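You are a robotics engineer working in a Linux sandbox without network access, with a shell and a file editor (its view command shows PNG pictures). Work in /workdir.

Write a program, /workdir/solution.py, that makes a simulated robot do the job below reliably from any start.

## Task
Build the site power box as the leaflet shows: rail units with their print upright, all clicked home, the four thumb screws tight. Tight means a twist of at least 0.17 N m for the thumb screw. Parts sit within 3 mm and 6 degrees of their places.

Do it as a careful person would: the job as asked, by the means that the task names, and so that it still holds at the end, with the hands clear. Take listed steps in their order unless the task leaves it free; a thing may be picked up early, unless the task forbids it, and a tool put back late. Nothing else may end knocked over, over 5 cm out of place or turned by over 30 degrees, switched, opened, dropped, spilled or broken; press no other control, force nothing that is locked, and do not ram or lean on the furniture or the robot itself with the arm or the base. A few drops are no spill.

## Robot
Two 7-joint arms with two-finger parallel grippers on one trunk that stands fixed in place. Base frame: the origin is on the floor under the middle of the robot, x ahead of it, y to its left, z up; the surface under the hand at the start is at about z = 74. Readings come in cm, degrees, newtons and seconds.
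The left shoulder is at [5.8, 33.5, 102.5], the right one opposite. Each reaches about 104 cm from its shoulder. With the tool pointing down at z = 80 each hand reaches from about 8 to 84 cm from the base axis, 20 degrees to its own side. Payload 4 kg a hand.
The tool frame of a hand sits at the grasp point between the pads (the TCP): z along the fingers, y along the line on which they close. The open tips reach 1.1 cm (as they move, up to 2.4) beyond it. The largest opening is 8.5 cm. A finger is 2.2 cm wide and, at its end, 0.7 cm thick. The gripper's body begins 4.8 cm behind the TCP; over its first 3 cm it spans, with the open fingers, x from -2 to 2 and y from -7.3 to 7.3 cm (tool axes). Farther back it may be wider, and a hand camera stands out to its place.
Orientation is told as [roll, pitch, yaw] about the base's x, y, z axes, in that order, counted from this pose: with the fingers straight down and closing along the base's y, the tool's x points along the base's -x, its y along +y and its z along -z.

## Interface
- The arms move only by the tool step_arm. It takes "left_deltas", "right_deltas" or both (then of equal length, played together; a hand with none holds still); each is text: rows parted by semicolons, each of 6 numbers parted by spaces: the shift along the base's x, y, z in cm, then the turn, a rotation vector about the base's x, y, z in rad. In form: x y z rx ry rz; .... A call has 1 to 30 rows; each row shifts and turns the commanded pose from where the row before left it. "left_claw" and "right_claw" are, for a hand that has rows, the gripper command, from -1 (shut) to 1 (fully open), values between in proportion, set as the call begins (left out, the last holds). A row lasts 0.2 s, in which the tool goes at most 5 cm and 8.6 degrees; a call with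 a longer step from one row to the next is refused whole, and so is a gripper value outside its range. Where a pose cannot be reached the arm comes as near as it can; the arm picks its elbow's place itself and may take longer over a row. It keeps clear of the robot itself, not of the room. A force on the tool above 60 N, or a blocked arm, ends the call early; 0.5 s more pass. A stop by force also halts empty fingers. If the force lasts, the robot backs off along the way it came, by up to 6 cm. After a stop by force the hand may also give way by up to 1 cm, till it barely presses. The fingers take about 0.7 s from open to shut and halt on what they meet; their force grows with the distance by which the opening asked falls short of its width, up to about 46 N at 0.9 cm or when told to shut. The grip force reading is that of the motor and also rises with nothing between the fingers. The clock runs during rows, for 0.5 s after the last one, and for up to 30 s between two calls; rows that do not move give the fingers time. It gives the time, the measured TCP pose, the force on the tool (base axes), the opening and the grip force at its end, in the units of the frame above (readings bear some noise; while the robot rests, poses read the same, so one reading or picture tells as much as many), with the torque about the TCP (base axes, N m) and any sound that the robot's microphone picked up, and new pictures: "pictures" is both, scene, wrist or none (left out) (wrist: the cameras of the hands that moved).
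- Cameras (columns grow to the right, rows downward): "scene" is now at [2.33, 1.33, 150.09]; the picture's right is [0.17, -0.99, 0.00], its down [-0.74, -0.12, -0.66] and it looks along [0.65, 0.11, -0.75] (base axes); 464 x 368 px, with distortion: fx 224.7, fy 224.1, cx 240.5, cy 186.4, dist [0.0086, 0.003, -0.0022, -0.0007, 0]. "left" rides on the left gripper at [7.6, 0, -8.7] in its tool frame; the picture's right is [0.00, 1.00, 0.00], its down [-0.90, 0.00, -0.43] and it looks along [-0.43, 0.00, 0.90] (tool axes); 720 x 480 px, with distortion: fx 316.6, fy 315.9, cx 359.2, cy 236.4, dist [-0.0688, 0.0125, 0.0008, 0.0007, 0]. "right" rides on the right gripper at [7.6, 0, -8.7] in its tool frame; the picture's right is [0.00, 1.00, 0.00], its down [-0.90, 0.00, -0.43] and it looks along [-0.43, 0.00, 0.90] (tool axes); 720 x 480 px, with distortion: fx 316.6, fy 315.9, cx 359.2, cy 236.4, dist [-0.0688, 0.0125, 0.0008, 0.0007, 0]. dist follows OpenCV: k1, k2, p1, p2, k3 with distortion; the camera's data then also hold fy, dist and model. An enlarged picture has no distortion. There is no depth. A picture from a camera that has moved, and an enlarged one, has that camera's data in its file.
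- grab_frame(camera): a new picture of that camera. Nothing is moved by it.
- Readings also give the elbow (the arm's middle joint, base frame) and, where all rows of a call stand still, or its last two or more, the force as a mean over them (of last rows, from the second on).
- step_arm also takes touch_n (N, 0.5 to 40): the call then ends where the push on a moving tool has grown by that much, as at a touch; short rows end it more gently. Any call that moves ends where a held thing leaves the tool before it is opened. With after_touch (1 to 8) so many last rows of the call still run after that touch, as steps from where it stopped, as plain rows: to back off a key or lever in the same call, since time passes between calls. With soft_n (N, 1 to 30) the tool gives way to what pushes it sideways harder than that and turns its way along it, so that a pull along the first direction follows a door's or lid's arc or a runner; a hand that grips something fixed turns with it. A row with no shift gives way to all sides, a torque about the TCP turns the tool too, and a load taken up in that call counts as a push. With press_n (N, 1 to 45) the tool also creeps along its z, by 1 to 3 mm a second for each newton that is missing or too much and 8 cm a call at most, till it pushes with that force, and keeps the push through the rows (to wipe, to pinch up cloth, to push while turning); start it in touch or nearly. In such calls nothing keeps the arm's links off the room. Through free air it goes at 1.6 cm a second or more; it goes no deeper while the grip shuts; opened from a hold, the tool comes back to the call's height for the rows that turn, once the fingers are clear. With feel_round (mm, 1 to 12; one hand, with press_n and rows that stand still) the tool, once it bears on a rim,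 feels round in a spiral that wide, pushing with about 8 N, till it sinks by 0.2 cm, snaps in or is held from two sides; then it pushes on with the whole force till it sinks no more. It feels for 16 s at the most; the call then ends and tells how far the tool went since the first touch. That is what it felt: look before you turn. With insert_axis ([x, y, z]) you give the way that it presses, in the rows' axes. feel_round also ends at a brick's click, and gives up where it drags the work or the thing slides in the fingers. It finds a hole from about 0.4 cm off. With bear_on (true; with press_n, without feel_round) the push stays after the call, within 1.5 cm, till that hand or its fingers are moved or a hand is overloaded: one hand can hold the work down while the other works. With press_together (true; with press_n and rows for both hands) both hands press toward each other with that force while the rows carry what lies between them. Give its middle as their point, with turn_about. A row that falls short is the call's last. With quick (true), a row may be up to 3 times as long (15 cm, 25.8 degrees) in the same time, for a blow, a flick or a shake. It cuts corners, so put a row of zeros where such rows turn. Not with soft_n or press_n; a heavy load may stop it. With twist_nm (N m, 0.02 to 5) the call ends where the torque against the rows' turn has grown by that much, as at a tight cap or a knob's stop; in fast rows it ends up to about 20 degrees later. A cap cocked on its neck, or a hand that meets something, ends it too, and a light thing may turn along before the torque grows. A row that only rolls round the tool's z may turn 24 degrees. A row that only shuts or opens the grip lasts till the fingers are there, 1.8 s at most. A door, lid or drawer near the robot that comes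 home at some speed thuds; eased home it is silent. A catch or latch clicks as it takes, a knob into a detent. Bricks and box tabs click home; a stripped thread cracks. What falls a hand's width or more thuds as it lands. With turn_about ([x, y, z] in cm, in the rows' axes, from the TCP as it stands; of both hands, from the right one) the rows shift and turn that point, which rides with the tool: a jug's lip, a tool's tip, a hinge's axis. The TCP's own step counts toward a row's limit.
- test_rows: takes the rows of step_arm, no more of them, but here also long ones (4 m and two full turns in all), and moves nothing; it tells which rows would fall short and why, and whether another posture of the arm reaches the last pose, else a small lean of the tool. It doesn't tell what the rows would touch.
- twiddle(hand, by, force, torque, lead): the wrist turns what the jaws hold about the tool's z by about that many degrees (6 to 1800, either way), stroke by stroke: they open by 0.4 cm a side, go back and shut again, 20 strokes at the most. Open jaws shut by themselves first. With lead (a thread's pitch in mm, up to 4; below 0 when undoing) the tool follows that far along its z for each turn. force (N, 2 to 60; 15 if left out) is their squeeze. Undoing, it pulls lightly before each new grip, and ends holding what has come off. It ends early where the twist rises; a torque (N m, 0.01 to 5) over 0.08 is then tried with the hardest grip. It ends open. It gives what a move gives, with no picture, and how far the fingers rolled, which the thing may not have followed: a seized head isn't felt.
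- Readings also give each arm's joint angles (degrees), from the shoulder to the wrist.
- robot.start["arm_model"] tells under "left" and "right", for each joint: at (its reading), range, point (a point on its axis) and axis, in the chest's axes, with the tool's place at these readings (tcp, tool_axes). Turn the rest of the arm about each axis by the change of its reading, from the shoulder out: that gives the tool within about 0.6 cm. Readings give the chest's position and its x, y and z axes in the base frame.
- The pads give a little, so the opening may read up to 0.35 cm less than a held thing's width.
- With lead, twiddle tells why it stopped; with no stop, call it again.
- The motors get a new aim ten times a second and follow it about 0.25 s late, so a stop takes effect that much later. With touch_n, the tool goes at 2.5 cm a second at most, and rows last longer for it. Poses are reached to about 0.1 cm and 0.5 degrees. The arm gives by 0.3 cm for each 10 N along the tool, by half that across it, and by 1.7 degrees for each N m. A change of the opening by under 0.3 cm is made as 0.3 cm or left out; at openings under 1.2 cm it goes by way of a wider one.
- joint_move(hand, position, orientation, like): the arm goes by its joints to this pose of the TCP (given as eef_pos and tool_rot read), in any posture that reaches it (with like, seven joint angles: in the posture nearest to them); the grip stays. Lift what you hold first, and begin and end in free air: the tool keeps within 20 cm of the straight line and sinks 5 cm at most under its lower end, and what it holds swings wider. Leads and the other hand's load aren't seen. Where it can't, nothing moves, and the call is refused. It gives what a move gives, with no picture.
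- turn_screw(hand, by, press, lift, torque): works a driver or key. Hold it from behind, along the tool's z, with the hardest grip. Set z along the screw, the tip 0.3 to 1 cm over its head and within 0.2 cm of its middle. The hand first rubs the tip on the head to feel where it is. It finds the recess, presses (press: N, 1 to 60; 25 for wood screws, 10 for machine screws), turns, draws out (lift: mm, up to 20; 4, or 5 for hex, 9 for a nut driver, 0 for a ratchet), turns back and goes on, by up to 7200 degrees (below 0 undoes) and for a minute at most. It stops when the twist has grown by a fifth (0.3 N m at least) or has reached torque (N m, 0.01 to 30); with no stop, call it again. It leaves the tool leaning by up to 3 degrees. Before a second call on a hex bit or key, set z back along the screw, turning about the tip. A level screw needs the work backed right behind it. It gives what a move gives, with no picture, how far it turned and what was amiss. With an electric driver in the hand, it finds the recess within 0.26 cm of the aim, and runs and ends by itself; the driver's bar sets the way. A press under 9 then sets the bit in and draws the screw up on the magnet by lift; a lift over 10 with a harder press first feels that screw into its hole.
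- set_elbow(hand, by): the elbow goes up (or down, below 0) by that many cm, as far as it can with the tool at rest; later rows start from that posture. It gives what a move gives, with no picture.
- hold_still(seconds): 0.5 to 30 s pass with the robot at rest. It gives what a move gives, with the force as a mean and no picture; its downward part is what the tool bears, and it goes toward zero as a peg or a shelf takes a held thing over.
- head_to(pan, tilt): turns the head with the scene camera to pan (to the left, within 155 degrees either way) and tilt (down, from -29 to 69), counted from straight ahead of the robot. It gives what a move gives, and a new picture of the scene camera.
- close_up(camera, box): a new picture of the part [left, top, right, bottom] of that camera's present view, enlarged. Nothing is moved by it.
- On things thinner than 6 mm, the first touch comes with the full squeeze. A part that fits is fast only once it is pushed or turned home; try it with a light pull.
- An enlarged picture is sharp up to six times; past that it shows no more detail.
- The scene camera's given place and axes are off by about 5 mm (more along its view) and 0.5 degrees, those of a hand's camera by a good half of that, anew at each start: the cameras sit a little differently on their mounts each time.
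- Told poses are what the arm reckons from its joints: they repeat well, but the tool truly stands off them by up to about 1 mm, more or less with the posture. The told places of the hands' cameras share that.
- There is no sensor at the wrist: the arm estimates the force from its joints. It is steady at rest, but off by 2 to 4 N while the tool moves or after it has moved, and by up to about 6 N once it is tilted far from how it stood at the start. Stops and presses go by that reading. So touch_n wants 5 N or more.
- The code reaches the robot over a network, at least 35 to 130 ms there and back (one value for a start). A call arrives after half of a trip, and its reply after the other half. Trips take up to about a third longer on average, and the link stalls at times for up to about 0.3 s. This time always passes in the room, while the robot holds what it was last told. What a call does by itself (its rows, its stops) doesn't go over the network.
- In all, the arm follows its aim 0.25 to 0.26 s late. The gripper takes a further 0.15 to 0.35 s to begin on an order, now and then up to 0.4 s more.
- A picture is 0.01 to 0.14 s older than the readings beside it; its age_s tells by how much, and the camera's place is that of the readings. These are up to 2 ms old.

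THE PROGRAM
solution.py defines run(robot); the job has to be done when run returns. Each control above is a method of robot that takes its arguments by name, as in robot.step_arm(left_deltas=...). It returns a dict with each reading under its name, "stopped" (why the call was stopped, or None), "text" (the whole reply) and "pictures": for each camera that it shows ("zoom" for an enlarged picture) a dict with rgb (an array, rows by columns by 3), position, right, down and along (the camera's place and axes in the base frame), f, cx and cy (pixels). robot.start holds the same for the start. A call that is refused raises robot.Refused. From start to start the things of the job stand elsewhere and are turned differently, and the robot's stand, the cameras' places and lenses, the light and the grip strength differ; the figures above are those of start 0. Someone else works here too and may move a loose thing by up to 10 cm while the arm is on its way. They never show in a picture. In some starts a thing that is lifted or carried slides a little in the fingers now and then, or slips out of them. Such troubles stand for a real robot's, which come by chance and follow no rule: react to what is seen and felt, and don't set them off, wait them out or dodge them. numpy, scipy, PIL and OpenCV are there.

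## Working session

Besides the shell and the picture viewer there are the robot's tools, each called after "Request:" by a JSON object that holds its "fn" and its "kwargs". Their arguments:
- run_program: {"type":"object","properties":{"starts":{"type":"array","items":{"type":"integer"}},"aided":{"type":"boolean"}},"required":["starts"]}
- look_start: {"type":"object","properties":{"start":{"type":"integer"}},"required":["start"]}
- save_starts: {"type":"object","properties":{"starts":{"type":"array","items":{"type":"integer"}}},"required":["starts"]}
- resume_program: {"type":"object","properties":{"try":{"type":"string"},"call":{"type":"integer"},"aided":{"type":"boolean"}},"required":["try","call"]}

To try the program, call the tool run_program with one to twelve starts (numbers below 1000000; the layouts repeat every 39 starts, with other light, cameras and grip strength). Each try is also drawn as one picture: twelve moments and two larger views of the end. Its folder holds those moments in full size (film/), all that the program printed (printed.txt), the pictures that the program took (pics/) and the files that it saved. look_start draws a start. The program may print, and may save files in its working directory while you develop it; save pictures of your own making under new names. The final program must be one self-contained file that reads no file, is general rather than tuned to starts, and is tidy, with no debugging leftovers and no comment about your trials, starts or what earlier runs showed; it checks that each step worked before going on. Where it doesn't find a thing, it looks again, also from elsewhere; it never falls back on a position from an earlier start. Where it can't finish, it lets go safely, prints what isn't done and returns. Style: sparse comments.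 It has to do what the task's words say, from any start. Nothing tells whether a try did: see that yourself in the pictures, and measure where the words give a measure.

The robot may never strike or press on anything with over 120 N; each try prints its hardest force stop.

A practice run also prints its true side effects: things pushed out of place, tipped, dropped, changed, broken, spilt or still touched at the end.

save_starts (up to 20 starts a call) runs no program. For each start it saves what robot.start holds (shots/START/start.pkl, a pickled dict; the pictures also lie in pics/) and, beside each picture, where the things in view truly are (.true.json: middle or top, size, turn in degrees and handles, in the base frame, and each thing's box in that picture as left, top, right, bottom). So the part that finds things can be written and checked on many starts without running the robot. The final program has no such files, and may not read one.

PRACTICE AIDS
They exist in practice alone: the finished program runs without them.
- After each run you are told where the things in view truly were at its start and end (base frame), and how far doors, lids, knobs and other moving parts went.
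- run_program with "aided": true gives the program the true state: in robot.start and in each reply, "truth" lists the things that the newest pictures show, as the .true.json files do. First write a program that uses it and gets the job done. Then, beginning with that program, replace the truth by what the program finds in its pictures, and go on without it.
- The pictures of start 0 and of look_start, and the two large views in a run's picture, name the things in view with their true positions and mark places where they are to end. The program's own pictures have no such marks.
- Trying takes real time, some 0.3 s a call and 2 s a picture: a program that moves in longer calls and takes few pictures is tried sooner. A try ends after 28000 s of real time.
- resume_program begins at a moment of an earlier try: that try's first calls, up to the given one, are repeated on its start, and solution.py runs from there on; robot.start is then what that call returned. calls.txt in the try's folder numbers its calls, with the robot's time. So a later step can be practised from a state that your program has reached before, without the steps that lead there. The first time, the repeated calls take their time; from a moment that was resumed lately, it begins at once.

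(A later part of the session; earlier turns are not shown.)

```bash
cd /workdir && cat src/30_scene.py src/35_room.py
```

```text
# ---------------------------------------------------------------- the table and what is on it

LARGE = [[CASE], [COVER], [STRIP]]
SMALL = [OUTLETS + RAIL_UNITS, [BUSBAR, GLAND], [WINDOW], [SCREW]]
SURE, CONVINCING, BELIED = 0.72, 0.55, 0.4
UNSEEN = Shape([block("black", 3, 3, (0, 0.3))])


def table_middle(shot):
    """Finds the teal table top in the head camera's picture."""
    xs, ys = np.arange(0, 141.0), np.arange(-110, 111.0)
    points = apply(inv(camera_pose(shot)), grid(xs, ys, [TABLE_Z]))
    lens = np.array([[shot["f"], 0, shot["cx"]], [0, shot["fy"], shot["cy"]], [0, 0, 1.0]])
    pixels = cv2.projectPoints(points, np.zeros(3), np.zeros(3), lens, np.array(shot["dist"], float))[0]
    light = np.log(cv2.remap(np.asarray(shot["rgb"]), np.float32(pixels.reshape(len(xs), len(ys), 2)), None, cv2.INTER_LINEAR) + 5.0)
    hue = light[..., 1:] - light[..., :1]
    sample = hue[35:95, 60:170].reshape(-1, 2)
    sample = sample[(sample[:, 0] > 0.12) & (sample[:, 0] > sample[:, 1] - 0.15)]
    teal = np.exp(-(np.linalg.norm(hue - np.median(sample[sample[:, 1] > np.median(sample[:, 1])], 0), axis=-1) / 0.15) ** 4)
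    cover = cv2.boxFilter(teal, -1, tuple(int(v) for v in 2 * TABLE_HALF[::-1]), borderType=cv2.BORDER_CONSTANT)
    i, j = np.unravel_index(cover.argmax(), cover.shape)
    return np.array([xs[i], ys[j]]) - 0.5


class Scene:
    """What is believed about the things on the table."""

    def __init__(self, table):
        self.table, self.case, self.blocked = table, Thing(CASE), []
        self.things = [self.case, Thing(LEAFLET), Thing(STRIP)] + [Thing(kind) for kind, _ in STEPS]

    @property
    def known(self):
        return [t for t in self.things if t.pose is not None]

    @property
    def lost(self):
        return [t for t in self.things if t.pose is None]

    def parts(self, *but):
        return [part for t in self.known if t not in but for part in t.parts]

    def relief(self, *but):
        doubtful = [part for t in self.lost if t.former is not None for part in t.copy(t.former).parts]
        return Relief(self.table, self.parts(*but) + doubtful + self.blocked)

    def block(self, place):
        """Keeps away from a place at which something unseen was felt."""
        self.blocked.append((UNSEEN, pose(np.r_[place[:2, 3], TABLE_Z])))

    def align(self, pictures):
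        """Corrects the table's middle by where the pictures show its edges."""
        offsets = spaced(-6, 6, 0.2)
        for axis in (0, 1):
            rim = grid(*[(-half, half) if k == axis else spaced(6 - half, half - 6, 2) for k, half in enumerate(TABLE_HALF)], [0])
            along, scores = np.eye(3)[axis], 0
            points = np.r_[self.table, TABLE_Z] + rim + offsets[:, None, None] * along
            for picture in pictures:
                for reach in (-0.6, -0.2, 0.2, 0.6):
                    bare = likeness(picture.sample(picture.project(points + reach * np.sign(rim) * along)), 0)
                    scores -= np.sign(reach) * np.sum(bare * picture.shows(points, 15), 1)
            self.table[axis] += offsets[scores.argmax()]

    def find_leaflet(self, pictures):
        """The leaflet stands on the far half of the table and faces the robot."""
        places = np.r_[self.table, TABLE_Z] + grid(spaced(0, 25, 0.7), spaced(-40, 40, 1.0), [0])
        poses, evidence = pose(places, turn("z", -90)), Evidence(LEAFLET, pictures, self.parts(), self.table)
        leaflet = next(t for t in self.things if t.kind is LEAFLET)
        leaflet.pose = poses[np.concatenate([evidence.scores(part, 1500) for part in np.array_split(poses, 10)]).argmax()]
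        fit(leaflet, pictures, self.parts(leaflet), blurs=(1.0, *ROUGH))
        leaflet.merit = judge(leaflet, pictures, self.parts(leaflet))

    def guesses(self, kind, count, pictures, single):
        """Fitted poses of a kind among what the pictures leave unexplained, as (merit, thing)."""
        known, chosen, results = self.parts(), [], []
        seated, looks = self.case.seated * (kind is CASE), kind
        if seated:
            solids = kind.solids + [moved(solid, seat) for part, seat in seated for solid in part.solids]
            looks = Kind(kind.name, solids, colour="yellow" if COVER in dict(seated) else "floor")
        searches = [Search(looks, picture, known, self.table) for picture in pictures]
        spots = [(amount * (1 - 0.4 * np.abs(2 * np.divide(cell, s.own.shape) - 1).max() ** 4), k, cell)
                 for k, s in enumerate(searches) for amount, cell in s.spots(count + 3)]
        for _, k, cell in sorted(spots, reverse=True):
            place = searches[k].places[cell]
            if len(chosen) < 2 * count + 3 and sum(np.linalg.norm(place - other) < 0.7 * kind.shape.radius for other in chosen) < 2:
                chosen.append(place)
                for score, at in searches[k].best(cell):
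                    guess = Thing(kind, at)
                    guess.seated = seated
                    inward = np.min(TABLE_HALF - np.abs(guess.centre[:2] - self.table))
                    if score > 0 and inward > -0.5:
                        fit(guess, [pictures[k]], known)
                        shares = [exposure(guess, p, known) if p is pictures[k] or not single else 0 for p in pictures]
                        views = [p for p, share in zip(pictures, shares) if share > 0.3]
                        if views:
                            fit(guess, views, known, blurs=FINE)
                            likely = min(1, 0.4 + max(shares)) * (0.7 if guess.pose[2, 2] < -0.9 else 1) * (0.8 if inward < 1 else 1)
                            results.append((judge(guess, views, known) * likely, guess))
        return results

    def search(self, pictures, groups=(*LARGE, *SMALL), single=False, levels=(SURE, CONVINCING, CONVINCING)):
        """Looks for lost things on the table, large ones first, and takes the most convincing guesses first."""
        for group, least in itertools.product(groups, levels):
            wanted = [t.kind for t in self.lost if t.kind in group]
            guesses = [g for kind in dict.fromkeys(wanted) for g in self.guesses(kind, wanted.count(kind), pictures, single)]
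            for merit, guess in sorted(guesses, key=lambda g: -g[0]):
                thing = next((t for t in self.lost if t.kind is guess.kind), None)
                if thing and merit > least * guess.kind.plainness and not any(guess.overlaps(t) for t in self.known):
                    thing.astray, thing.trust, thing.merit = False, 1, merit
                    self.accept(thing, guess.pose, pictures)

    def trace(self, thing, pictures, around):
        """Where near a place the pictures hint at a lost thing."""
        known = self.parts()
        amount, spot = next(Evidence(thing.kind, pictures, known, self.table).spots(around, Relief(self.table, known), 1))
        return spot if amount > 0.7 and thing.kind.shape.radius < 10 else around

    def hunt(self, thing, pictures, around):
        """Looks near a place for a thing in any pose, also on top of others; a free pose that it has yields only to a clearly better one."""
        kind, known = thing.kind, self.parts(thing)
        relief, evidence = Relief(self.table, known), Evidence(kind, pictures, known, self.table)
        spots = list(evidence.spots(around if thing.pose is None else thing.centre, relief, 3))
        found = [candidate for amount, spot in spots if amount >= 0.6 * spots[0][0] for candidate in evidence.poses(spot, relief)]
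        starts = [at for _, at in sorted(found, key=lambda candidate: -candidate[0])[:12]]
        if self.case.pose is not None:
            starts += [raised(self.case.pose @ pose(place), 0.4) for wanted, place in STEPS[len(self.case.seated):][:1] if wanted is kind]
        guesses = [Thing(kind, at) for at in starts]
        for guess in guesses:
            fit(guess, pictures, known, ANYHOW)
        guesses += [guess.copy(guess.pose @ pose(2 * kind.shape.centre * Z, turn("x", 180))) for guess in guesses if kind in (GLAND, WINDOW)]
        favour = [0.02 * guess.pose[2, 2] for guess in guesses]
        if thing.pose is not None:
            self.refit(thing, pictures, known)
            points = apply(thing.pose, kind.shape.surface(250)[0])
            guesses, favour = guesses + [thing], favour + [0.12 * (np.mean(relief.under(points, 0) - points[:, 2] > 0.5) < 0.03)]
        poses, merits = np.array([guess.pose for guess in guesses]), np.array([judge(guess, pictures, known) for guess in guesses])
        scores = evidence.scores(poses, 1000)
        merits *= (scores > 0.02) & (apply(poses, kind.shape.corners)[..., 2].min(1) > TABLE_Z - 0.5)
        best = np.argmax(merits + 0.5 * scores / max(scores.max(), 0.1) + favour)
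        thing.merit, thing.score = merits[best], merits[-1]
        if merits[best] > CONVINCING * kind.plainness:
            thing.astray, thing.oriented, thing.trust = not kind.at_rest(poses[best]), kind.unmarked, 1
            self.accept(thing, poses[best], pictures)

    def recheck(self, pictures):
        """Takes back lost things that are still where they were; they are less readily doubted again."""
        for thing in self.lost:
            trial, others = thing.copy(thing.former), self.parts()
            if thing.former is not None and (views := [p for p in pictures if exposure(trial, p, others) > 0.4]):
                thing.merit = self.refit(trial, views, others)
                if thing.merit > CONVINCING * thing.kind.plainness:
                    thing.trust += 1
                    self.accept(thing, trial.pose, views)

    def confirm(self, picture, focus, carried=()):
        """Refits the things near a point that the picture shows; those that it belies are lost."""
        for thing in self.known:
            if thing.kind is LEAFLET or np.linalg.norm(thing.centre - focus) > 13 + thing.kind.shape.radius:
                continue
            trial, others = thing.copy(thing.pose), self.parts(thing) + list(carried)
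            share = exposure(thing, picture, others) * (2 if thing.kind.shape.radius > 10 else 1)
            if share > 0.35:
                thing.merit = self.refit(trial, [picture], others)
                if thing.merit * thing.trust < BELIED * thing.kind.plainness * min(1, share + 0.2):
                    self.lose(thing)
                elif share > 0.5 or thing is self.case:
                    self.accept(thing, trial.pose, [picture], carried)
            elif share > 0.08 and thing is self.case:
                fit(trial, [picture], others, NUDGED * (0.3, 0.3, 1, 1, 1, 0.05), blurs=FINE)
                thing.put(trial.pose)

    @staticmethod
    def refit(thing, pictures, others):
        if thing.astray:
            return refit(thing, pictures, others, ANYHOW / 5, ANYHOW / 2)
        merit = refit(thing, pictures, others, NUDGED, NUDGED)
        if thing.kind is SCREW and abs(thing.pose[2, 2]) < 0.5:
            tipping = inv(SCREW.rests[1]) @ SCREW.rests[3]
            rival = thing.copy(thing.pose @ (tipping if thing.pose[2, 2] < 0.15 else inv(tipping)))
            if (better := refit(rival, pictures, others, NUDGED, NUDGED)) > merit + 0.1:
                thing.pose, merit = rival.pose, better
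        return merit

    def accept(self, thing, at, pictures, carried=()):
        thing.put(at)
        thing.oriented |= orient(thing, [p for p in pictures if p.shows(thing.centre)], self.parts(thing) + list(carried))
        thing.put(thing.pose)

    def lose(self, thing, gone=False):
        """Gives up a thing's pose; unless it is known to be gone from there, that pose is checked again first."""
        thing.last, thing.former, thing.pose = thing.centre, None if gone else thing.pose, None
        thing.oriented = thing.kind.unmarked

    def strangers(self, picture, carried=()):
        """Places on the table where the picture shows something unexplained."""
        search = Search(SCREW, picture, self.parts() + list(carried), self.table)
        inside = np.all(np.abs(search.places[..., :2] - self.table) < TABLE_HALF - 3, -1)
        odd = cv2.erode(np.uint8(search.free & inside & (search.bare < 0.02)), np.ones((6, 6)), borderValue=0)
        count, _, stats, middles = cv2.connectedComponentsWithStats(odd)
        return [search.places[int(row), int(column)] for (column, row), size in zip(middles[1:], stats[1:, 4]) if size > 25]


# ---------------------------------------------------------------- room to move, ways to hold

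class Relief:
    """The height of the table and of all that stands on it, grown by several margins."""
    CELL = 0.125
    MARGINS = (0.125, 0.5, 1.25, 2.0)

    def __init__(self, table, parts):
        self.origin = table - TABLE_HALF
        heights = np.full((2 * TABLE_HALF / self.CELL).astype(int), TABLE_Z, np.float32)
        for shape, at in parts:
            for index in np.flatnonzero(~shape.hollow):
                cells = (apply(at, shape.solids[index])[:, :2] - self.origin) / self.CELL
                low, high = np.clip([cells.min(0), cells.max(0) + 2], 0, heights.shape).astype(int)
                window = heights[low[0]:high[0], low[1]:high[1]]
                if window.size:
                    inside = cv2.fillConvexPoly(np.zeros(window.shape, np.uint8), cv2.convexHull(np.int32((cells - low)[:, ::-1] * 8)), 1, shift=3)
                    xs, ys = [self.origin[k] + self.CELL * np.arange(low[k], high[k]) for k in (0, 1)]
                    tops = [-(a * xs[:, None] + b * ys + d) / c for a, b, c, d in shape.planes[shape.owner == index] @ inv(at) if c > 0.3]
                    np.maximum(window, np.min(tops, 0) * inside, out=window)
        widths = [2 * round(margin / self.CELL) + 1 for margin in self.MARGINS]
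        kernels = [cv2.getStructuringElement(cv2.MORPH_ELLIPSE if w < 30 else cv2.MORPH_RECT, (w, w)) for w in widths]
        self.levels = [cv2.dilate(heights, kernel) + margin for kernel, margin in zip(kernels, self.MARGINS)]

    def under(self, points, level):
        cells = np.clip(((points[..., :2] - self.origin) / self.CELL + 0.5).astype(int), 0, np.subtract(self.levels[0].shape, 1))
        return self.levels[level][cells[..., 0], cells[..., 1]]

    def brink(self, poses):
        """By how much poses are too near the table's edge for a part that may fall and tumble there."""
        return np.maximum(20 - np.min(TABLE_HALF - np.abs(poses[..., :2, 3] - self.origin - TABLE_HALF), -1), 0)

    def lacking(self, poses, points, level):
        """How much higher each pose has to be for its points to be clear."""
        points = apply(poses, points)
        return (self.under(points, level) - points[..., 2]).max(-1)


@lru_cache(64)
def hand_points(shut, opening):
    tips, links, body = hand_boxes(shut, opening)
    tips = box_points(tips, 0.4)
    return tips[(tips[:, 2] > fingertip(shut) - 0.7) | (np.abs(tips[:, 0]) > 0.74)], box_points(links, 1.1), box_points(body, 2.5)


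@lru_cache(64)
def bulk_points(kind):
    corners = kind.shape.corners
    return box_points([np.transpose([corners.min(0), corners.max(0)])], 2.0)


def has_room(tools, widths, openings, relief, give=0.0):
    """Whether the hand, opened for a grasp, is clear of the relief at each tool pose."""
    result = np.zeros(len(tools), bool)
    widths, openings = np.broadcast_to(widths, len(tools)), np.broadcast_to(openings, len(tools))
    for width, opening in set(zip(widths, openings)):
        rest = np.flatnonzero((widths == width) & (openings == opening))
        for level, points in enumerate(hand_points(width, opening)):
            rest = rest[relief.lacking(tools[rest], points, level) < give]
        result[rest] = True
    return result


class Grasp(NamedTuple):
    """A tool pose in a part's frame, with the gaps shut and open; grasps of one family differ only in their place."""
    tool: np.ndarray
    width: float
    opening: float
    cost: float
    family: int


class Grasps(list):
    """The ways to hold a kind; the spare holds are for awkward cases."""

    def __init__(self, kind, spare):
        super().__init__()
        for width, half, (bottom, top), frame, (least, most), extra in [*kind.holds, *kind.spare * spare]:
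            face = grid(spaced(-half, half, 0.15), [0], spaced(bottom, top, 0.15))
            tips, links, body = hand_boxes(width + 0.3, width + 0.3)
            edges = np.vstack([box_points(tips, 0.55) * (1.12, 1, 1), box_points(links, 1.0), box_points(body[1:3], 1.5)])
            reach = min(half + 0.8, 4)
            places = grid(spaced(-reach, reach, 0.15 if half < 3 else 0.8), [0], np.arange(top + 0.1, bottom - 1.2, -0.15))
            leans = spaced(-most, most, 7.5 if spare else 15)
            for lean, flip in itertools.product(leans[np.abs(leans) >= least], (0, 180)):
                tools = backed(pose(places, turn("y", lean) @ turn("z", flip) @ DOWN), fingertip(width))
                local = apply(inv(tools), face) - (0, 0, fingertip(width))
                touching = (np.abs(local[..., 0]) < 1.1) & (local[..., 2] < 0) & (local[..., 2] > -3.5)
                area = touching.mean(1) * 2 * half * (top - bottom)
                middle = touching @ face / np.maximum(touching.sum(1), 1)[:, None]
                off_centre = np.abs(np.sum(touching * local[..., 0], 1)) / np.maximum(touching.sum(1), 1)
                deep = np.sum(touching * -local[..., 2], 1) / np.maximum(touching.sum(1), 1)
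                full = min(2 * half, 2.2) * min(top - bottom, 2.0)
                cost = (0.8 * np.maximum(full / (area + 1e-3), 1) + (middle[:, 0] / max(half / 3, 1)) ** 2 + 2 * off_centre ** 2
                        + np.maximum(deep - 1.3, 0))
                tools, spots, deep, cost = frame @ tools[cost < 5], places[cost < 5], deep[cost < 5], cost[cost < 5] + extra
                points, family = apply(tools, edges), len(self)
                inside = np.all((points > kind.shape.corners.min(0) - 0.2) & (points < kind.shape.corners.max(0) + 0.2), -1)
                if inside.any():
                    inside[inside] = kind.shape.clearance(points[inside]) < 0.12
                free = np.flatnonzero(~inside.any(1))
                free = free[np.argsort((cost + 0.02 * np.abs(deep - 0.5))[free])]
                for k in free[np.union1d(*[np.unique(spots[free, axis], return_index=True)[1] for axis in (0, 2)])]:
                    self += [Grasp(tools[k], width, min(width + room, WIDEST), cost[k] + tight, family) for room, tight in ((1.1, 0), (0.55, 1.5))]
        self.tools, self.widths, self.openings, self.costs, self.families = map(np.array, zip(*self))


grasps_of = lru_cache(None)(Grasps)


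def tilt(tools):
    return np.degrees(np.arccos(np.clip(-tools[..., 2, 2], -1, 1)))
```

```bash
cd /workdir && cat src/50_plan.py
```

```text
# ---------------------------------------------------------------- planning

ELBOW_ROOM = 14


class Move(NamedTuple):
    """Take a thing with an arm and a grasp, and put it at a place: in an anchor's frame, on the table, or (None) wherever it can go."""
    cost: float
    thing: Thing
    arm: Arm = None
    grasp: Grasp = None
    place: np.ndarray = None
    anchor: Thing = None

    @property
    def goal(self):
        return self.place if self.anchor is None else self.anchor.pose @ self.place

    @property
    def tool(self):
        return self.thing.pose @ self.grasp.tool

    @property
    def viewpoint(self):
        """From where the thing is checked before it is taken; a screw shows best from above."""
        tool = self.tool
        if self.thing.kind is SCREW and (tool @ self.arm.mount)[2, 2] > -0.7:
            tool = pose(tool[:3, 3], aligning(tool[:3, 2], -Z) @ tool[:3, :3])
        return self.arm.within_reach(standoff(tool))

    @contextmanager
    def shunned_on_failure(self):
        try:
            yield
        except Failed:
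            if not self.arm.emptied:
                self.thing.shunned.append((self.arm, self.grasp.family))
            raise


def upright(at):
    return at[2, 2] > 0.9


def standoff(tool):
    return raised(backed(tool, 3), 5)


class Planner:
    """Finds the next move that brings one thing nearer to its seat; given some leeway for the fingers, it also tries awkward ways."""

    def __init__(self, scene, arms, thing, seat, *ignored, leeway=0.0):
        self.scene, self.arms, self.thing, self.kind, self.seat = scene, arms, thing, thing.kind, seat
        self.leeway, self.steepest = max(leeway, 0.1 * thing.astray), 76 if leeway else 61
        self.bold = self.leeway > 0
        self.grasps, self.relief = grasps_of(thing.kind, self.bold), scene.relief(thing, *ignored)

    def costs(self, at, wanted=True, lift=6.0, ease=45, steepest=None, slant=0.2):
        """What it costs each arm to hold the thing at a pose with each grasp."""
        tools = at @ self.grasps.tools
        chosen = np.flatnonzero(wanted & (tilt(tools) < (steepest or self.steepest)) & (np.abs(tools[:, 2, 1]) < slant))
        chosen = chosen[has_room(tools[chosen], self.grasps.widths[chosen], self.grasps.openings[chosen], self.relief, self.leeway)]
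        costs, tools = np.full((len(self.arms), len(tools)), np.inf), tools[chosen]
        for k, arm in enumerate(self.arms):
            costs[k, chosen] = arm.kinematics.strain(raised(tools[:, None], [0, lift])).mean(1) + (tilt(tools) / ease) ** 2 + 8 * tools[:, 2, 1] ** 2
        return costs

    def leading(self, costs, count):
        """Marks the cheapest few grasps of each family."""
        costs, marked = costs.min(0), np.zeros(costs.shape[1], bool)
        for family in np.unique(self.grasps.families[np.isfinite(costs)]):
            members = np.flatnonzero((self.grasps.families == family) & np.isfinite(costs))
            marked[members[np.argsort(costs[members])[:count]]] = True
        return marked

    @cached_property
    def taking(self):
        tools = standoff(self.thing.pose @ self.grasps.tools)
        way = [np.minimum(distance(arm.aim, tools) / 8, 1) + np.minimum(angle(arm.aim, tools) / 60, 1) for arm in self.arms]
        lift = self.relief.lacking(self.thing.pose, bulk_points(self.kind), 3) + 1
        costs = self.costs(self.thing.pose, lift=lift, slant=0.72 if self.thing.astray else 0.2) + self.grasps.costs + np.array(way)
        for arm, family in self.thing.shunned:
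            costs[self.arms.index(arm), self.grasps.families == family] += 4
        return costs

    def seating(self, place, wanted=True, anchor=None):
        at = (anchor or self.scene.case).pose @ place
        lift = self.relief.lacking(at, bulk_points(self.kind), 2)
        sideways = np.degrees(np.arccos(-(at @ self.grasps.tools @ self.arms[0].mount)[:, 2, 2]))
        unseen = (np.maximum(sideways - 55, 0) / 12) ** 2
        if self.kind is SCREW:
            return self.costs(at, wanted, lift) + unseen + 1.5 * (sideways < 28)
        return self.costs(at, wanted, lift, 18, 31 + 15 * self.bold) + unseen

    def cheapest(self, costs, place, anchor=None):
        arm, grasp = np.unravel_index(costs.argmin(), costs.shape)
        return Move(costs[arm, grasp], self.thing, self.arms[arm], self.grasps[grasp], place, anchor)

    def direct(self):
        wanted = self.leading(self.taking, 4) if self.kind is SCREW else np.isfinite(self.taking).any(0)
        places = self.seat @ self.kind.same
        return min((self.cheapest(self.taking + self.seating(place, wanted), place, self.scene.case) for place in places), key=lambda m: m.cost)

    def onward(self, rest):
        """For each arm and grasp: the cost of the move after the thing has been put down in a rest."""
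        if upright(rest) or self.kind is SCREW:
            wanted = np.abs((rest @ self.grasps.tools)[:, 2, 1]) < 0.2
            return np.min([self.seating(place, wanted) for place in self.seat @ self.kind.same], 0) + self.grasps.costs
        tools = self.kind.rests[0] @ self.grasps.tools
        return np.tile(np.where(tilt(tools) < self.steepest, (tilt(tools) / 45) ** 2 + self.grasps.costs, np.inf), (len(self.arms), 1))

    def free_spots(self, rest, near, spots=None, away=None):
        """Poses on the table with room around them, and what each costs, the handiest first."""
        case = self.scene.case.former if self.scene.case.pose is None else self.scene.case.pose
        if spots is None:
            places = grid(*[middle + np.arange(7 - half, half - 7, 3.5) for middle, half in zip(self.scene.table, TABLE_HALF)], [0])
            spots = (pose(places)[:, None] @ yawed(heading(case) + np.arange(0, 360, 30)) @ rest).reshape(-1, 4, 4)
        points = apply(spots, bulk_points(self.kind))
        free, roomy = [self.relief.under(points, k).max(1) < TABLE_Z + Relief.MARGINS[k] + 0.05 for k in (2, 3)]
        extra = (distance(spots, near) + distance(spots, case)) / 30 + 1.5 * ~roomy + self.relief.brink(spots) / 4
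        if away is not None:
            free &= distance(spots[:, None], away).min(1) > ELBOW_ROOM + 2 + self.kind.shape.radius
        nearest = np.flatnonzero(free)[np.argsort(extra[free])][:1500]
        return spots[nearest], extra[nearest]

    def stow(self, arm):
        """Where an arm can set down what it holds: in a rest, or else just as it hangs from the upright hand."""
        hanging = self.kind.lowered(pose(rotation=DOWN) @ arm.hold)
        hanging = raised(hanging, max(0, TABLE_Z + 0.3 + fingertip(arm.grasp.width) - (hanging @ inv(arm.hold))[2, 3]))
        rests, moves = (self.kind.usual_rests[:, None] @ self.kind.alike).reshape(-1, 4, 4), []
        for rest, penalty in [(rest, 2 * (not upright(rest))) for rest in rests] + [(hanging, 15)]:
            spots, extra = self.free_spots(rest, arm.aim)
            tools = spots @ inv(arm.hold)
            costs = extra + penalty + arm.kinematics.strain(raised(tools, 3)) + (tilt(tools) / 45) ** 2 + angle(arm.aim, tools) / 60
            best = np.argsort(costs)[:100]
            best = best[(tilt(tools[best]) < 70) & has_room(tools[best], arm.grasp.width, arm.grasp.opening, self.relief, 0.1)]
            moves += [Move(costs[k], self.thing, arm, arm.grasp, spots[k]) for k in best[:1] if np.isfinite(costs[k])]
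        if not moves:
            raise Failed(f"there is no room for the {self.kind.name}")
        return min(moves, key=lambda m: m.cost)

    def via(self, rest, spots=None, away=None):
        """The best move to a free spot on the table from which the thing can go on."""
        onward = self.onward(rest)
        spots, extra = self.free_spots(rest, self.thing.pose, spots, away)
        if upright(rest):
            extra = extra + angle(spots[:, None], self.scene.case.pose @ self.kind.same).min(1) / 120
        legs, hopes = [], extra
        tips = backed(rest @ self.grasps.tools, -fingertip(self.grasps.widths))
        lowest = tips[:, 2, 3] - 1.1 * np.abs(tips[:, 2, 0]) + self.leeway
        sound = (tilt(tips) < self.steepest) & (np.abs(tips[:, 2, 1]) < 0.2) & (lowest > TABLE_Z + Relief.MARGINS[0])
        for costs in (self.taking, onward):
            costs = np.where(sound, costs, np.inf)
            legs.append((costs, self.leading(costs, 8)))
            hope = np.full(len(spots), np.inf)
            for k, arm in enumerate(self.arms):
                best = np.flatnonzero(self.leading(costs[k:k + 1], 1))
                best = best[np.argsort(costs[k, best])[:8]]
                if len(best) and len(spots):
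                    there = raised(spots[:, None] @ self.grasps.tools[best], 4)
                    hope = np.minimum(hope, (arm.kinematics.strain(there) + (tilt(there) / 45) ** 2 + costs[k, best]).min(1))
            hopes = hopes + hope
        best = Move(np.inf, self.thing)
        for k in np.argsort(hopes)[:120]:
            if hopes[k] > best.cost - 0.3 or not np.isfinite(hopes[k]):
                break
            first, second = [costs + self.costs(spots[k], wanted) for costs, wanted in legs]
            best = min(best, self.cheapest(first + second.min() + extra[k], spots[k]), key=lambda m: m.cost)
        return best

    def drag(self):
        """Slides the thing under the shut fingertips to the nearest spot at which it can be taken."""
        thing, yaws = self.thing, heading(self.scene.case.pose) + np.arange(0, 360, 30)
        corners = apply(thing.pose, self.kind.shape.corners)
        top = corners[corners[:, 2] > corners[:, 2].max() - 0.05].mean(0)
        tools = backed(pose(top, (turn("z", yaws)[:, None] @ turn("y", spaced(-30, 30, 7.5)) @ DOWN).reshape(-1, 3, 3)), fingertip(0))
        tools = (raised(tools, 1.1 * np.abs(tools[:, 2, 0]))[:, None] @ pose(np.outer([0, -0.7, 0.7], X))).reshape(-1, 4, 4)
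        skin = self.kind.shape.surface(250)[0]
        skin = skin[self.relief.under(apply(thing.pose, skin), 0) < apply(thing.pose, skin)[:, 2] + 0.2]
        for length in (3, 6, 10, 15):
            moves = []
            for direction in turn("z", yaws) @ X:
                way = pose(np.outer(spaced(0, length, 1.0), direction))
                on_table = np.all(np.abs((top + length * direction)[:2] - self.scene.table) < TABLE_HALF - 6)
                if on_table and self.relief.lacking(way[1:] @ thing.pose, skin, 0).max() < 0.3:
                    paths, there = way[:, None] @ tools, way[-1] @ thing.pose
                    clear = has_room(paths.reshape(-1, 4, 4), 0.0, 0.0, self.relief).reshape(len(way), -1).all(0)
                    efforts = np.where(clear, [arm.kinematics.strain(paths).max(0) + tilt(tools) / 10 for arm in self.arms], np.inf)
                    arm, k = np.unravel_index(efforts.argmin(), efforts.shape)
                    if np.isfinite(efforts[arm, k]):
                        touch = Grasp(inv(thing.pose) @ tools[k], 0.0, 0.0, 0.0, -1)
                        moves.append(Move(efforts[arm, k] + self.costs(there).min(), thing, self.arms[arm], touch, there))
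            if moves and np.isfinite((best := min(moves, key=lambda m: m.cost)).cost):
                return best
        return Move(np.inf, thing)

    def move(self, earlier=None):
        """Straight to the seat if that can be done well, else by way of the table."""
        thing, kind = self.thing, self.kind
        direct = self.direct() if thing.pose[2, 2] > 0.2 or kind is SCREW else Move(np.inf, thing)
        if direct.cost < 12 + 4 * thing.handled and (thing.oriented or not thing.astray):
            return direct
        if earlier is not None and earlier.anchor is None and earlier.place is not None and earlier.grasp.width:
            again = self.via(kind.settled(earlier.place), earlier.place[None])
            if again.cost < earlier.cost + 2:
                return again
        moves = [direct._replace(cost=direct.cost + 10 * (not thing.oriented))] + ([] if kind is SCREW else [self.via(kind.rests[0])])
        if min(m.cost for m in moves) > 28 and (thing.astray or kind is BUSBAR):
            moves.append(self.cheapest(self.taking + 25, None))
        elif min(m.cost for m in moves) > 28 and not upright(thing.pose):
            moves.append(self.via(kind.lowered(thing.pose)))
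        return min(moves, key=lambda m: m.cost)


def clearing_move(scene, arms, thing, seat, leeway):
    """A move that takes away a neighbour which is in the way of a thing or of its seat, or None."""
    def possible(without):
        return np.isfinite(Planner(scene, arms, thing, seat, *without, leeway=leeway).move().cost)

    ends = np.array([thing.pose, scene.case.pose @ seat])
    gaps = {t: distance(ends, t.pose).min() - t.kind.shape.radius for t in scene.known if t is not thing and t.kind.holds}
    near = [t for t in sorted(gaps, key=gaps.get)[:5] if gaps[t] < ELBOW_ROOM]
    if possible(near):
        for neighbour in [n for n in near if not possible([t for t in near if t is not n])] or near:
            kind = neighbour.kind
            planner = Planner(scene, arms, neighbour, pose(dict(STEPS)[kind]), leeway=leeway)
            for rest in [kind.rests[0]] * (kind is not SCREW) + [kind.lowered(neighbour.pose)]:
                move = planner.via(rest, away=ends)
                if np.isfinite(move.cost):
                    return move


def next_move(scene, arms, things, seat, earlier=None):
    """The best next move for one of several like things; failing that, one that clears a neighbour away or drags a thing free."""
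    def choices():
        for leeway in (0.0, 0.1):
            yield [Planner(scene, arms, thing, seat, leeway=leeway).move(earlier) for thing in things]
            yield from ([clearing_move(scene, arms, thing, seat, leeway)] for thing in things)
        yield [Planner(scene, arms, thing, seat).drag() for thing in things if thing.handled < 4]
        yield [Planner(scene, arms, thing, seat, leeway=0.3).move(earlier) for thing in things]
        yield [Planner(scene, arms, thing, seat).drag() for thing in things]

    for moves in choices():
        if moves := [move for move in moves if move and np.isfinite(move.cost)]:
            return min(moves, key=lambda m: m.cost)
    raise Failed(f"no way to take the {things[0].kind.name}")


def meeting(scene, giver, taker):
    """Where a busbar held edgeways is handed over, with each hand leaning to its own side, and the taker's grasp."""
    relief, held_at, choices = scene.relief(), inv(giver.hold)[0, 3], []
    turns = pose(rotation=(turn("z", [0, 25, -25, 180, 155, 205])[:, None] @ turn("x", [45, -45])).reshape(-1, 3, 3))
    places = (pose(grid(spaced(45, 70, 5), spaced(-15, 15, 5), [TABLE_Z + 13]))[:, None] @ turns).reshape(-1, 4, 4)
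    for flip in (0, 180):
        tips = pose((held_at - np.copysign(5.8, held_at), 0, 0.6), turn("z", flip) @ DOWN)
        grasp, costs = Grasp(backed(tips, fingertip(1.0)), 1.0, 2.6, 0.0, -1), relief.brink(places) / 4
        for arm, tools in ((giver, places @ inv(giver.hold)), (taker, places @ grasp.tool)):
            fine = (tools[:, 1, 2] * arm.kinematics.side < 0) & (tilt(tools) < 60) & (relief.lacking(tools, arm.bulk, 3) < 0)
            costs = costs + np.where(fine, arm.kinematics.strain(tools), np.inf)
        choices.append((costs.min(), places[costs.argmin()], grasp))
    cost, place, grasp = min(choices, key=lambda choice: choice[0])
    if not np.isfinite(cost):
        raise Failed("the hands cannot meet")
    return place, grasp


def best_stroke(scene, arms, screw, seat):
    """An arm and its clockwise stroke about a standing screw, as tool poses in the case's frame; the hand leans if it must."""
    relief, choices = Relief(scene.table, scene.parts(screw)), []
    for arm, lean, height in itertools.product(arms, (0, 15, -15, 30, -30, 45, -45), (2.8, 3.1, 3.4)):
        turns = turn("z", np.arange(0, -540, -7.5)) @ turn("y", lean) @ DOWN
        local = backed(pose(apply(seat, (height + SCREW_TRAVEL) * Z), turns), fingertip(SCREW_HEAD) - 0.8)
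        tools = scene.case.pose @ local
        strain = np.maximum(arm.kinematics.strain(tools), arm.kinematics.strain(raised(tools, 4)))
        for level, points in enumerate(hand_points(SCREW_HEAD + 0.8, SCREW_HEAD + 1)):
            strain[relief.lacking(tools, points, level) > 0] = np.inf
        for count in (7, 10, 13, 19, 25):
            costs = np.lib.stride_tricks.sliding_window_view(strain, count).max(1) + 70 / count + abs(lean) / 12 + 3 * height
            choices.append((costs.min() + (arm is not arms[0]), arm, local[costs.argmin():][:count:1 if lean else 3]))
    cost, arm, stroke = min(choices, key=lambda choice: choice[0])
    if not np.isfinite(cost):
        raise Failed("a thumb screw is out of reach")
    return arm, stroke
```

```bash
cd /workdir && sed -n 1,235p src/60_job.py
```

```text
# ---------------------------------------------------------------- the job

AHEAD, AT_HAND = (150, 10, 570, 290), (70, 10, 650, 397)
WIDE_VIEWS = [(-19, 16), (-19, 45), (7, 45), (7, 16)]
CLOSE_VIEWS = [(-22, 11), (-22, 32), (-22, 53), (0, 53), (0, 32), (0, 11), (20, 11), (20, 32), (20, 53)]
ROUND_VIEWS = [(40, range(90, 271, 30), (0, 25, 45)), (33, (100, 115, 130), (45,)), (33, (230, 245, 260), (45,))]
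CLICKING = RAIL_UNITS + OUTLETS + [WINDOW]
TIGHT = 0.22


class Job:
    def __init__(self, robot):
        readings = dict(robot.start)
        self.arms = [Arm(robot, name, readings) for name in HANDS]
        self.scene = Scene(table_middle(robot.start["pictures"]["scene"]))
        self.active = self.arms[0]

    def park(self, arm):
        arm.travel(pose((36, 48 * arm.kinematics.side, 105), turn("z", 180) @ DOWN), self.scene.relief(), opening=WIDEST)

    def use(self, arm):
        if self.active is not arm:
            self.park(self.active)
        self.active = arm

    # ------------------------------------------------------------ looking

    def overlook(self, point, far, arms=None, yaws=range(90, 271, 30), leans=(0, 25, 45)):
        """A picture of a point from far cm away, or None if there is no way there."""
        choices = []
        for arm in arms or self.arms:
            turns = pose(rotation=(turn("z", yaws)[:, None] @ turn("y", leans) @ DOWN).reshape(-1, 3, 3))
            cameras = turns @ arm.mount
            tools = pose(point - far * cameras[:, :3, :3] @ unit(np.array([0, -0.27, 1])) - cameras[:, :3, 3]) @ turns
            costs = arm.kinematics.strain(tools) + angle(arm.aim, tools) / 90 + 3 * (arm is not self.active)
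            choices.append((costs.min(), arm, tools[costs.argmin()]))
        cost, arm, tool = min(choices, key=lambda choice: choice[0])
        if np.isfinite(cost):
            with suppress(Failed):
                self.use(arm)
                arm.travel(tool, self.scene.relief(), opening=WIDEST)
                return arm.picture(AHEAD)

    def sweep(self, arm, views, far):
        """Pictures of the arm's half of the table, one by one."""
        for x, y in views:
            place = np.r_[self.scene.table + (x, y * arm.kinematics.side), TABLE_Z]
            picture = self.overlook(place, far, [arm], [180], [25]) or self.overlook(place, far - 3, [arm])
            if picture:
                yield picture

    def survey(self):
        scene, pictures = self.scene, []
        for arm in self.arms:
            arm.line(raised(arm.aim, max(0, 105 - arm.aim[2, 3])), opening=WIDEST)
        for arm in self.arms[::-1]:
            own = list(self.sweep(arm, WIDE_VIEWS, 48))
            own += filter(None, [self.overlook(np.r_[scene.table - (9, 0), TABLE_Z], 36, [arm], [yaw]) for yaw in (115, 245)])
            arm.camera.balance(own)
            pictures += own
        scene.align(pictures)
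        scene.search(pictures, LARGE, single=True)
        calibrate(pictures, scene.known, [])
        scene.find_leaflet(pictures)
        scene.search(pictures)
        calibrate(pictures, [t for t in scene.known if t.kind not in (LEAFLET, WINDOW, SCREW, BUSBAR)], [])
        if scene.lost:
            self.recover([place for picture in pictures for place in scene.strangers(picture)])

    def rescan(self, place, wanted=()):
        """Looks at a place from above and, if one of the wanted things is missing or may have fallen, from two sides."""
        scene, pictures, focus, unsure = self.scene, [], place, wanted
        for far, yaws, leans in ROUND_VIEWS:
            if unsure and len(pictures) == 1:
                focus = scene.trace(unsure[0], pictures, place) if unsure[0].pose is None else unsure[0].centre
            if (unsure or not pictures) and (picture := self.overlook(np.r_[focus[:2], TABLE_Z + 2], far, None, yaws, leans)):
                pictures.append(picture)
                scene.recheck(pictures)
                scene.search(pictures, levels=[SURE])
                unsure = [thing for thing in wanted if thing.kind.holds and (thing.pose is None or thing.former is None)]
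        if pictures:
            for thing in unsure:
                scene.hunt(thing, pictures, focus)
            scene.confirm(pictures[0], place)
            scene.search(pictures, levels=[CONVINCING] * 2)

    def recover(self, suspects=()):
        """Looks for lost things: where they were and at unexplained places, then all over the table and in the case."""
        scene, tried = self.scene, []
        for _ in range(3):
            for thing in scene.lost:
                if thing.pose is None and thing.last is not None:
                    place, thing.last = thing.last, None
                    self.rescan(place, [thing])
        for place in suspects:
            if scene.lost and all(np.linalg.norm(place - other) > 8 for other in tried):
                tried.append(place)
                self.rescan(place)
        for arm in sorted(self.arms, key=lambda arm: arm is not self.active):
            views = self.sweep(arm, CLOSE_VIEWS, 36)
            while scene.lost and (picture := next(views, None)):
                scene.recheck([picture])
                scene.search([picture])
                tried += scene.strangers(picture)
        for place in [t.centre for t in scene.known if t is scene.case] + tried[:6]:
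            if scene.lost:
                self.rescan(place, scene.lost)
        for thing in scene.lost:
            thing.last = None

    def find(self, kind):
        """The loose things of a kind; those astray come before the others."""
        scene = self.scene
        if any(t.last is not None for t in scene.lost) or not {kind, CASE} <= {t.kind for t in scene.known}:
            self.recover()
        for wanted in (CASE, kind):
            if not any(t.kind is wanted for t in scene.known):
                raise Failed(f"the {wanted.name} is not to be seen")
        things = [t for t in scene.known if t.kind is kind]
        return [t for t in things if t.astray] or things

    def look(self, arm, focus, slides=SLIDES[:1]):
        """Checks the surroundings of a point from where the hand is; returns the places near it that are unexplained."""
        scene, picture = self.scene, arm.picture(AT_HAND, shadow=1.0)
        carried = self.check_hold(arm, picture, slides) if arm.held else []
        scene.confirm(picture, focus, carried)
        return [place for place in scene.strangers(picture, carried) if np.linalg.norm((place - focus)[:2]) < 10]

    def check_hold(self, arm, picture, slides):
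        """Measures how the thing lies in the fingers; the clear window shows only against the table."""
        thing, others, pads = arm.held, self.scene.parts(), backed(arm.tool, 1 - fingertip(arm.gap))
        if arm.emptied:
            raise Failed(f"the {thing.kind.name} slipped")
        thing.pose = arm.tool @ arm.hold
        thing.merit = refit(thing, [picture], others, IN_HAND, SLID, pads, slides)
        if thing.merit < BELIED * thing.kind.plainness:
            thing.merit = refit(thing, [picture], others, IN_HAND, SLID, pads, SLIDES)
        if thing.kind is WINDOW and thing.merit < BELIED:
            thing.pose = arm.tool @ arm.hold
        thing.oriented = thing.oriented or orient(thing, [picture], others)
        arm.hold = inv(arm.tool) @ thing.pose
        return thing.parts

    def approach(self, kind, seat):
        """Plans a move and checks it from close by until it holds."""
        scene, move, seen, examined = self.scene, None, None, False
        for attempt in range(7):
            things = self.find(kind)
            move = next_move(scene, self.arms, [move.thing] if move and move.thing in things else things, seat, move)
            arm, thing, view, before = move.arm, move.thing, move.viewpoint, move.thing.pose
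            if seen is thing and arm is self.active and (attempt > 3 or distance(arm.aim, view) < 8 and angle(arm.aim, view) < 35):
                return move
            with move.shunned_on_failure():
                self.use(arm)
                arm.travel(view, self.scene.relief(), glide(view, move.tool), WIDEST)
            odd = self.look(arm, thing.centre)
            seen = thing if all(t.last is None for t in scene.lost) else None
            if seen and not examined and (odd or move.anchor is not None and not thing.oriented):
                self.rescan(odd[0] if odd else thing.centre)
                seen, examined = None, True
            elif seen and attempt > 1 and distance(before, thing.pose) < 0.3 and angle(before, thing.pose) < 4:
                return move
        raise Failed(f"the {kind.name} could not be made out")

    # ------------------------------------------------------------ handling

    def take(self, move):
        arm, thing, grasp, tool = move.arm, move.thing, move.grasp, move.tool
        along_pads = unit(Z - tool[2, 1] * tool[:3, 1])
        way = [pose(2.5 * along_pads) @ tool] * bool(along_pads[2] < 0.98) + [tool]
        arm.travel(way[0], self.scene.relief(), way, grasp.opening)
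        if not all(arm.lower(at, 12, 0.3) for at in way):
            raise Failed(f"the fingers met something at the {thing.kind.name}")
        arm.grip(0.0)
        if thing.kind is SCREW and SCREW_HEAD < arm.gap < grasp.width:
            grasp = grasp._replace(width=round(arm.gap, 1))
        if not -0.45 < arm.gap - grasp.width < 0.25:
            arm.grip(grasp.opening)
            arm.line(raised(way[0], 2))
            self.scene.lose(thing, gone=True)
            raise Failed(f"the fingers did not close on the {thing.kind.name}")
        arm.held, arm.hold, arm.grasp, arm.clicked = thing, inv(grasp.tool), grasp, False
        self.scene.things.remove(thing)
        if thing.kind is WINDOW:
            self.look(arm, thing.centre)

    def hand_over(self, giver):
        """Passes a busbar that is held edgeways to the other hand, which can stand it up."""
        taker = next(arm for arm in self.arms if arm is not giver)
        place, grasp = meeting(self.scene, giver, taker)
        self.hover(Move(0, giver.held, giver, giver.grasp, place))
        tool = giver.tool @ giver.hold @ grasp.tool
        try:
            taker.travel(backed(tool, 6), self.scene.relief(), [tool], grasp.opening)
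            if taker.lower(tool, 12, 0.3):
                taker.grip(0.0)
            if abs(taker.gap - grasp.width) > 0.3:
                taker.grip(grasp.opening)
                taker.line(backed(tool, 6))
                raise Failed("the busbar could not be handed over")
        except Failed:
            self.park(taker)
            raise
        taker.held, taker.hold, taker.grasp = giver.held, inv(grasp.tool), grasp
        giver.held, self.active = None, taker
        giver.grip(giver.grasp.opening)
        giver.line(backed(giver.aim, 8))
        self.park(giver)

    def drag(self, move):
        arm, thing, tool = move.arm, move.thing, move.tool
        shift = move.goal @ inv(thing.pose)
        arm.travel(tool, self.scene.relief(), [shift @ tool], 0.0)
        arm.lower(raised(tool, -0.6), 7, 0)
        if abs(arm.tool[2, 3] - tool[2, 3]) < 0.4:
            pressing = raised(arm.aim, -0.25)
            arm.run([pressing] + glide(pressing, shift @ pressing, 0.6))
            thing.pose = move.goal
        arm.line(raised(arm.aim, 2.5), 0.6)
        thing.handled += 1
        self.scene.lose(thing)

    def release(self, arm):
        thing = arm.held
        thing.pose = arm.tool @ arm.hold
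        arm.grip(arm.grasp.opening)
        arm.held = None
        arm.line(raised(arm.aim, 2.5), 1.25)
        return thing

    def leave(self, thing, astray=False):
        """Enters a thing that the hand has let go of among those that lie about."""
        self.scene.things.append(thing)
```

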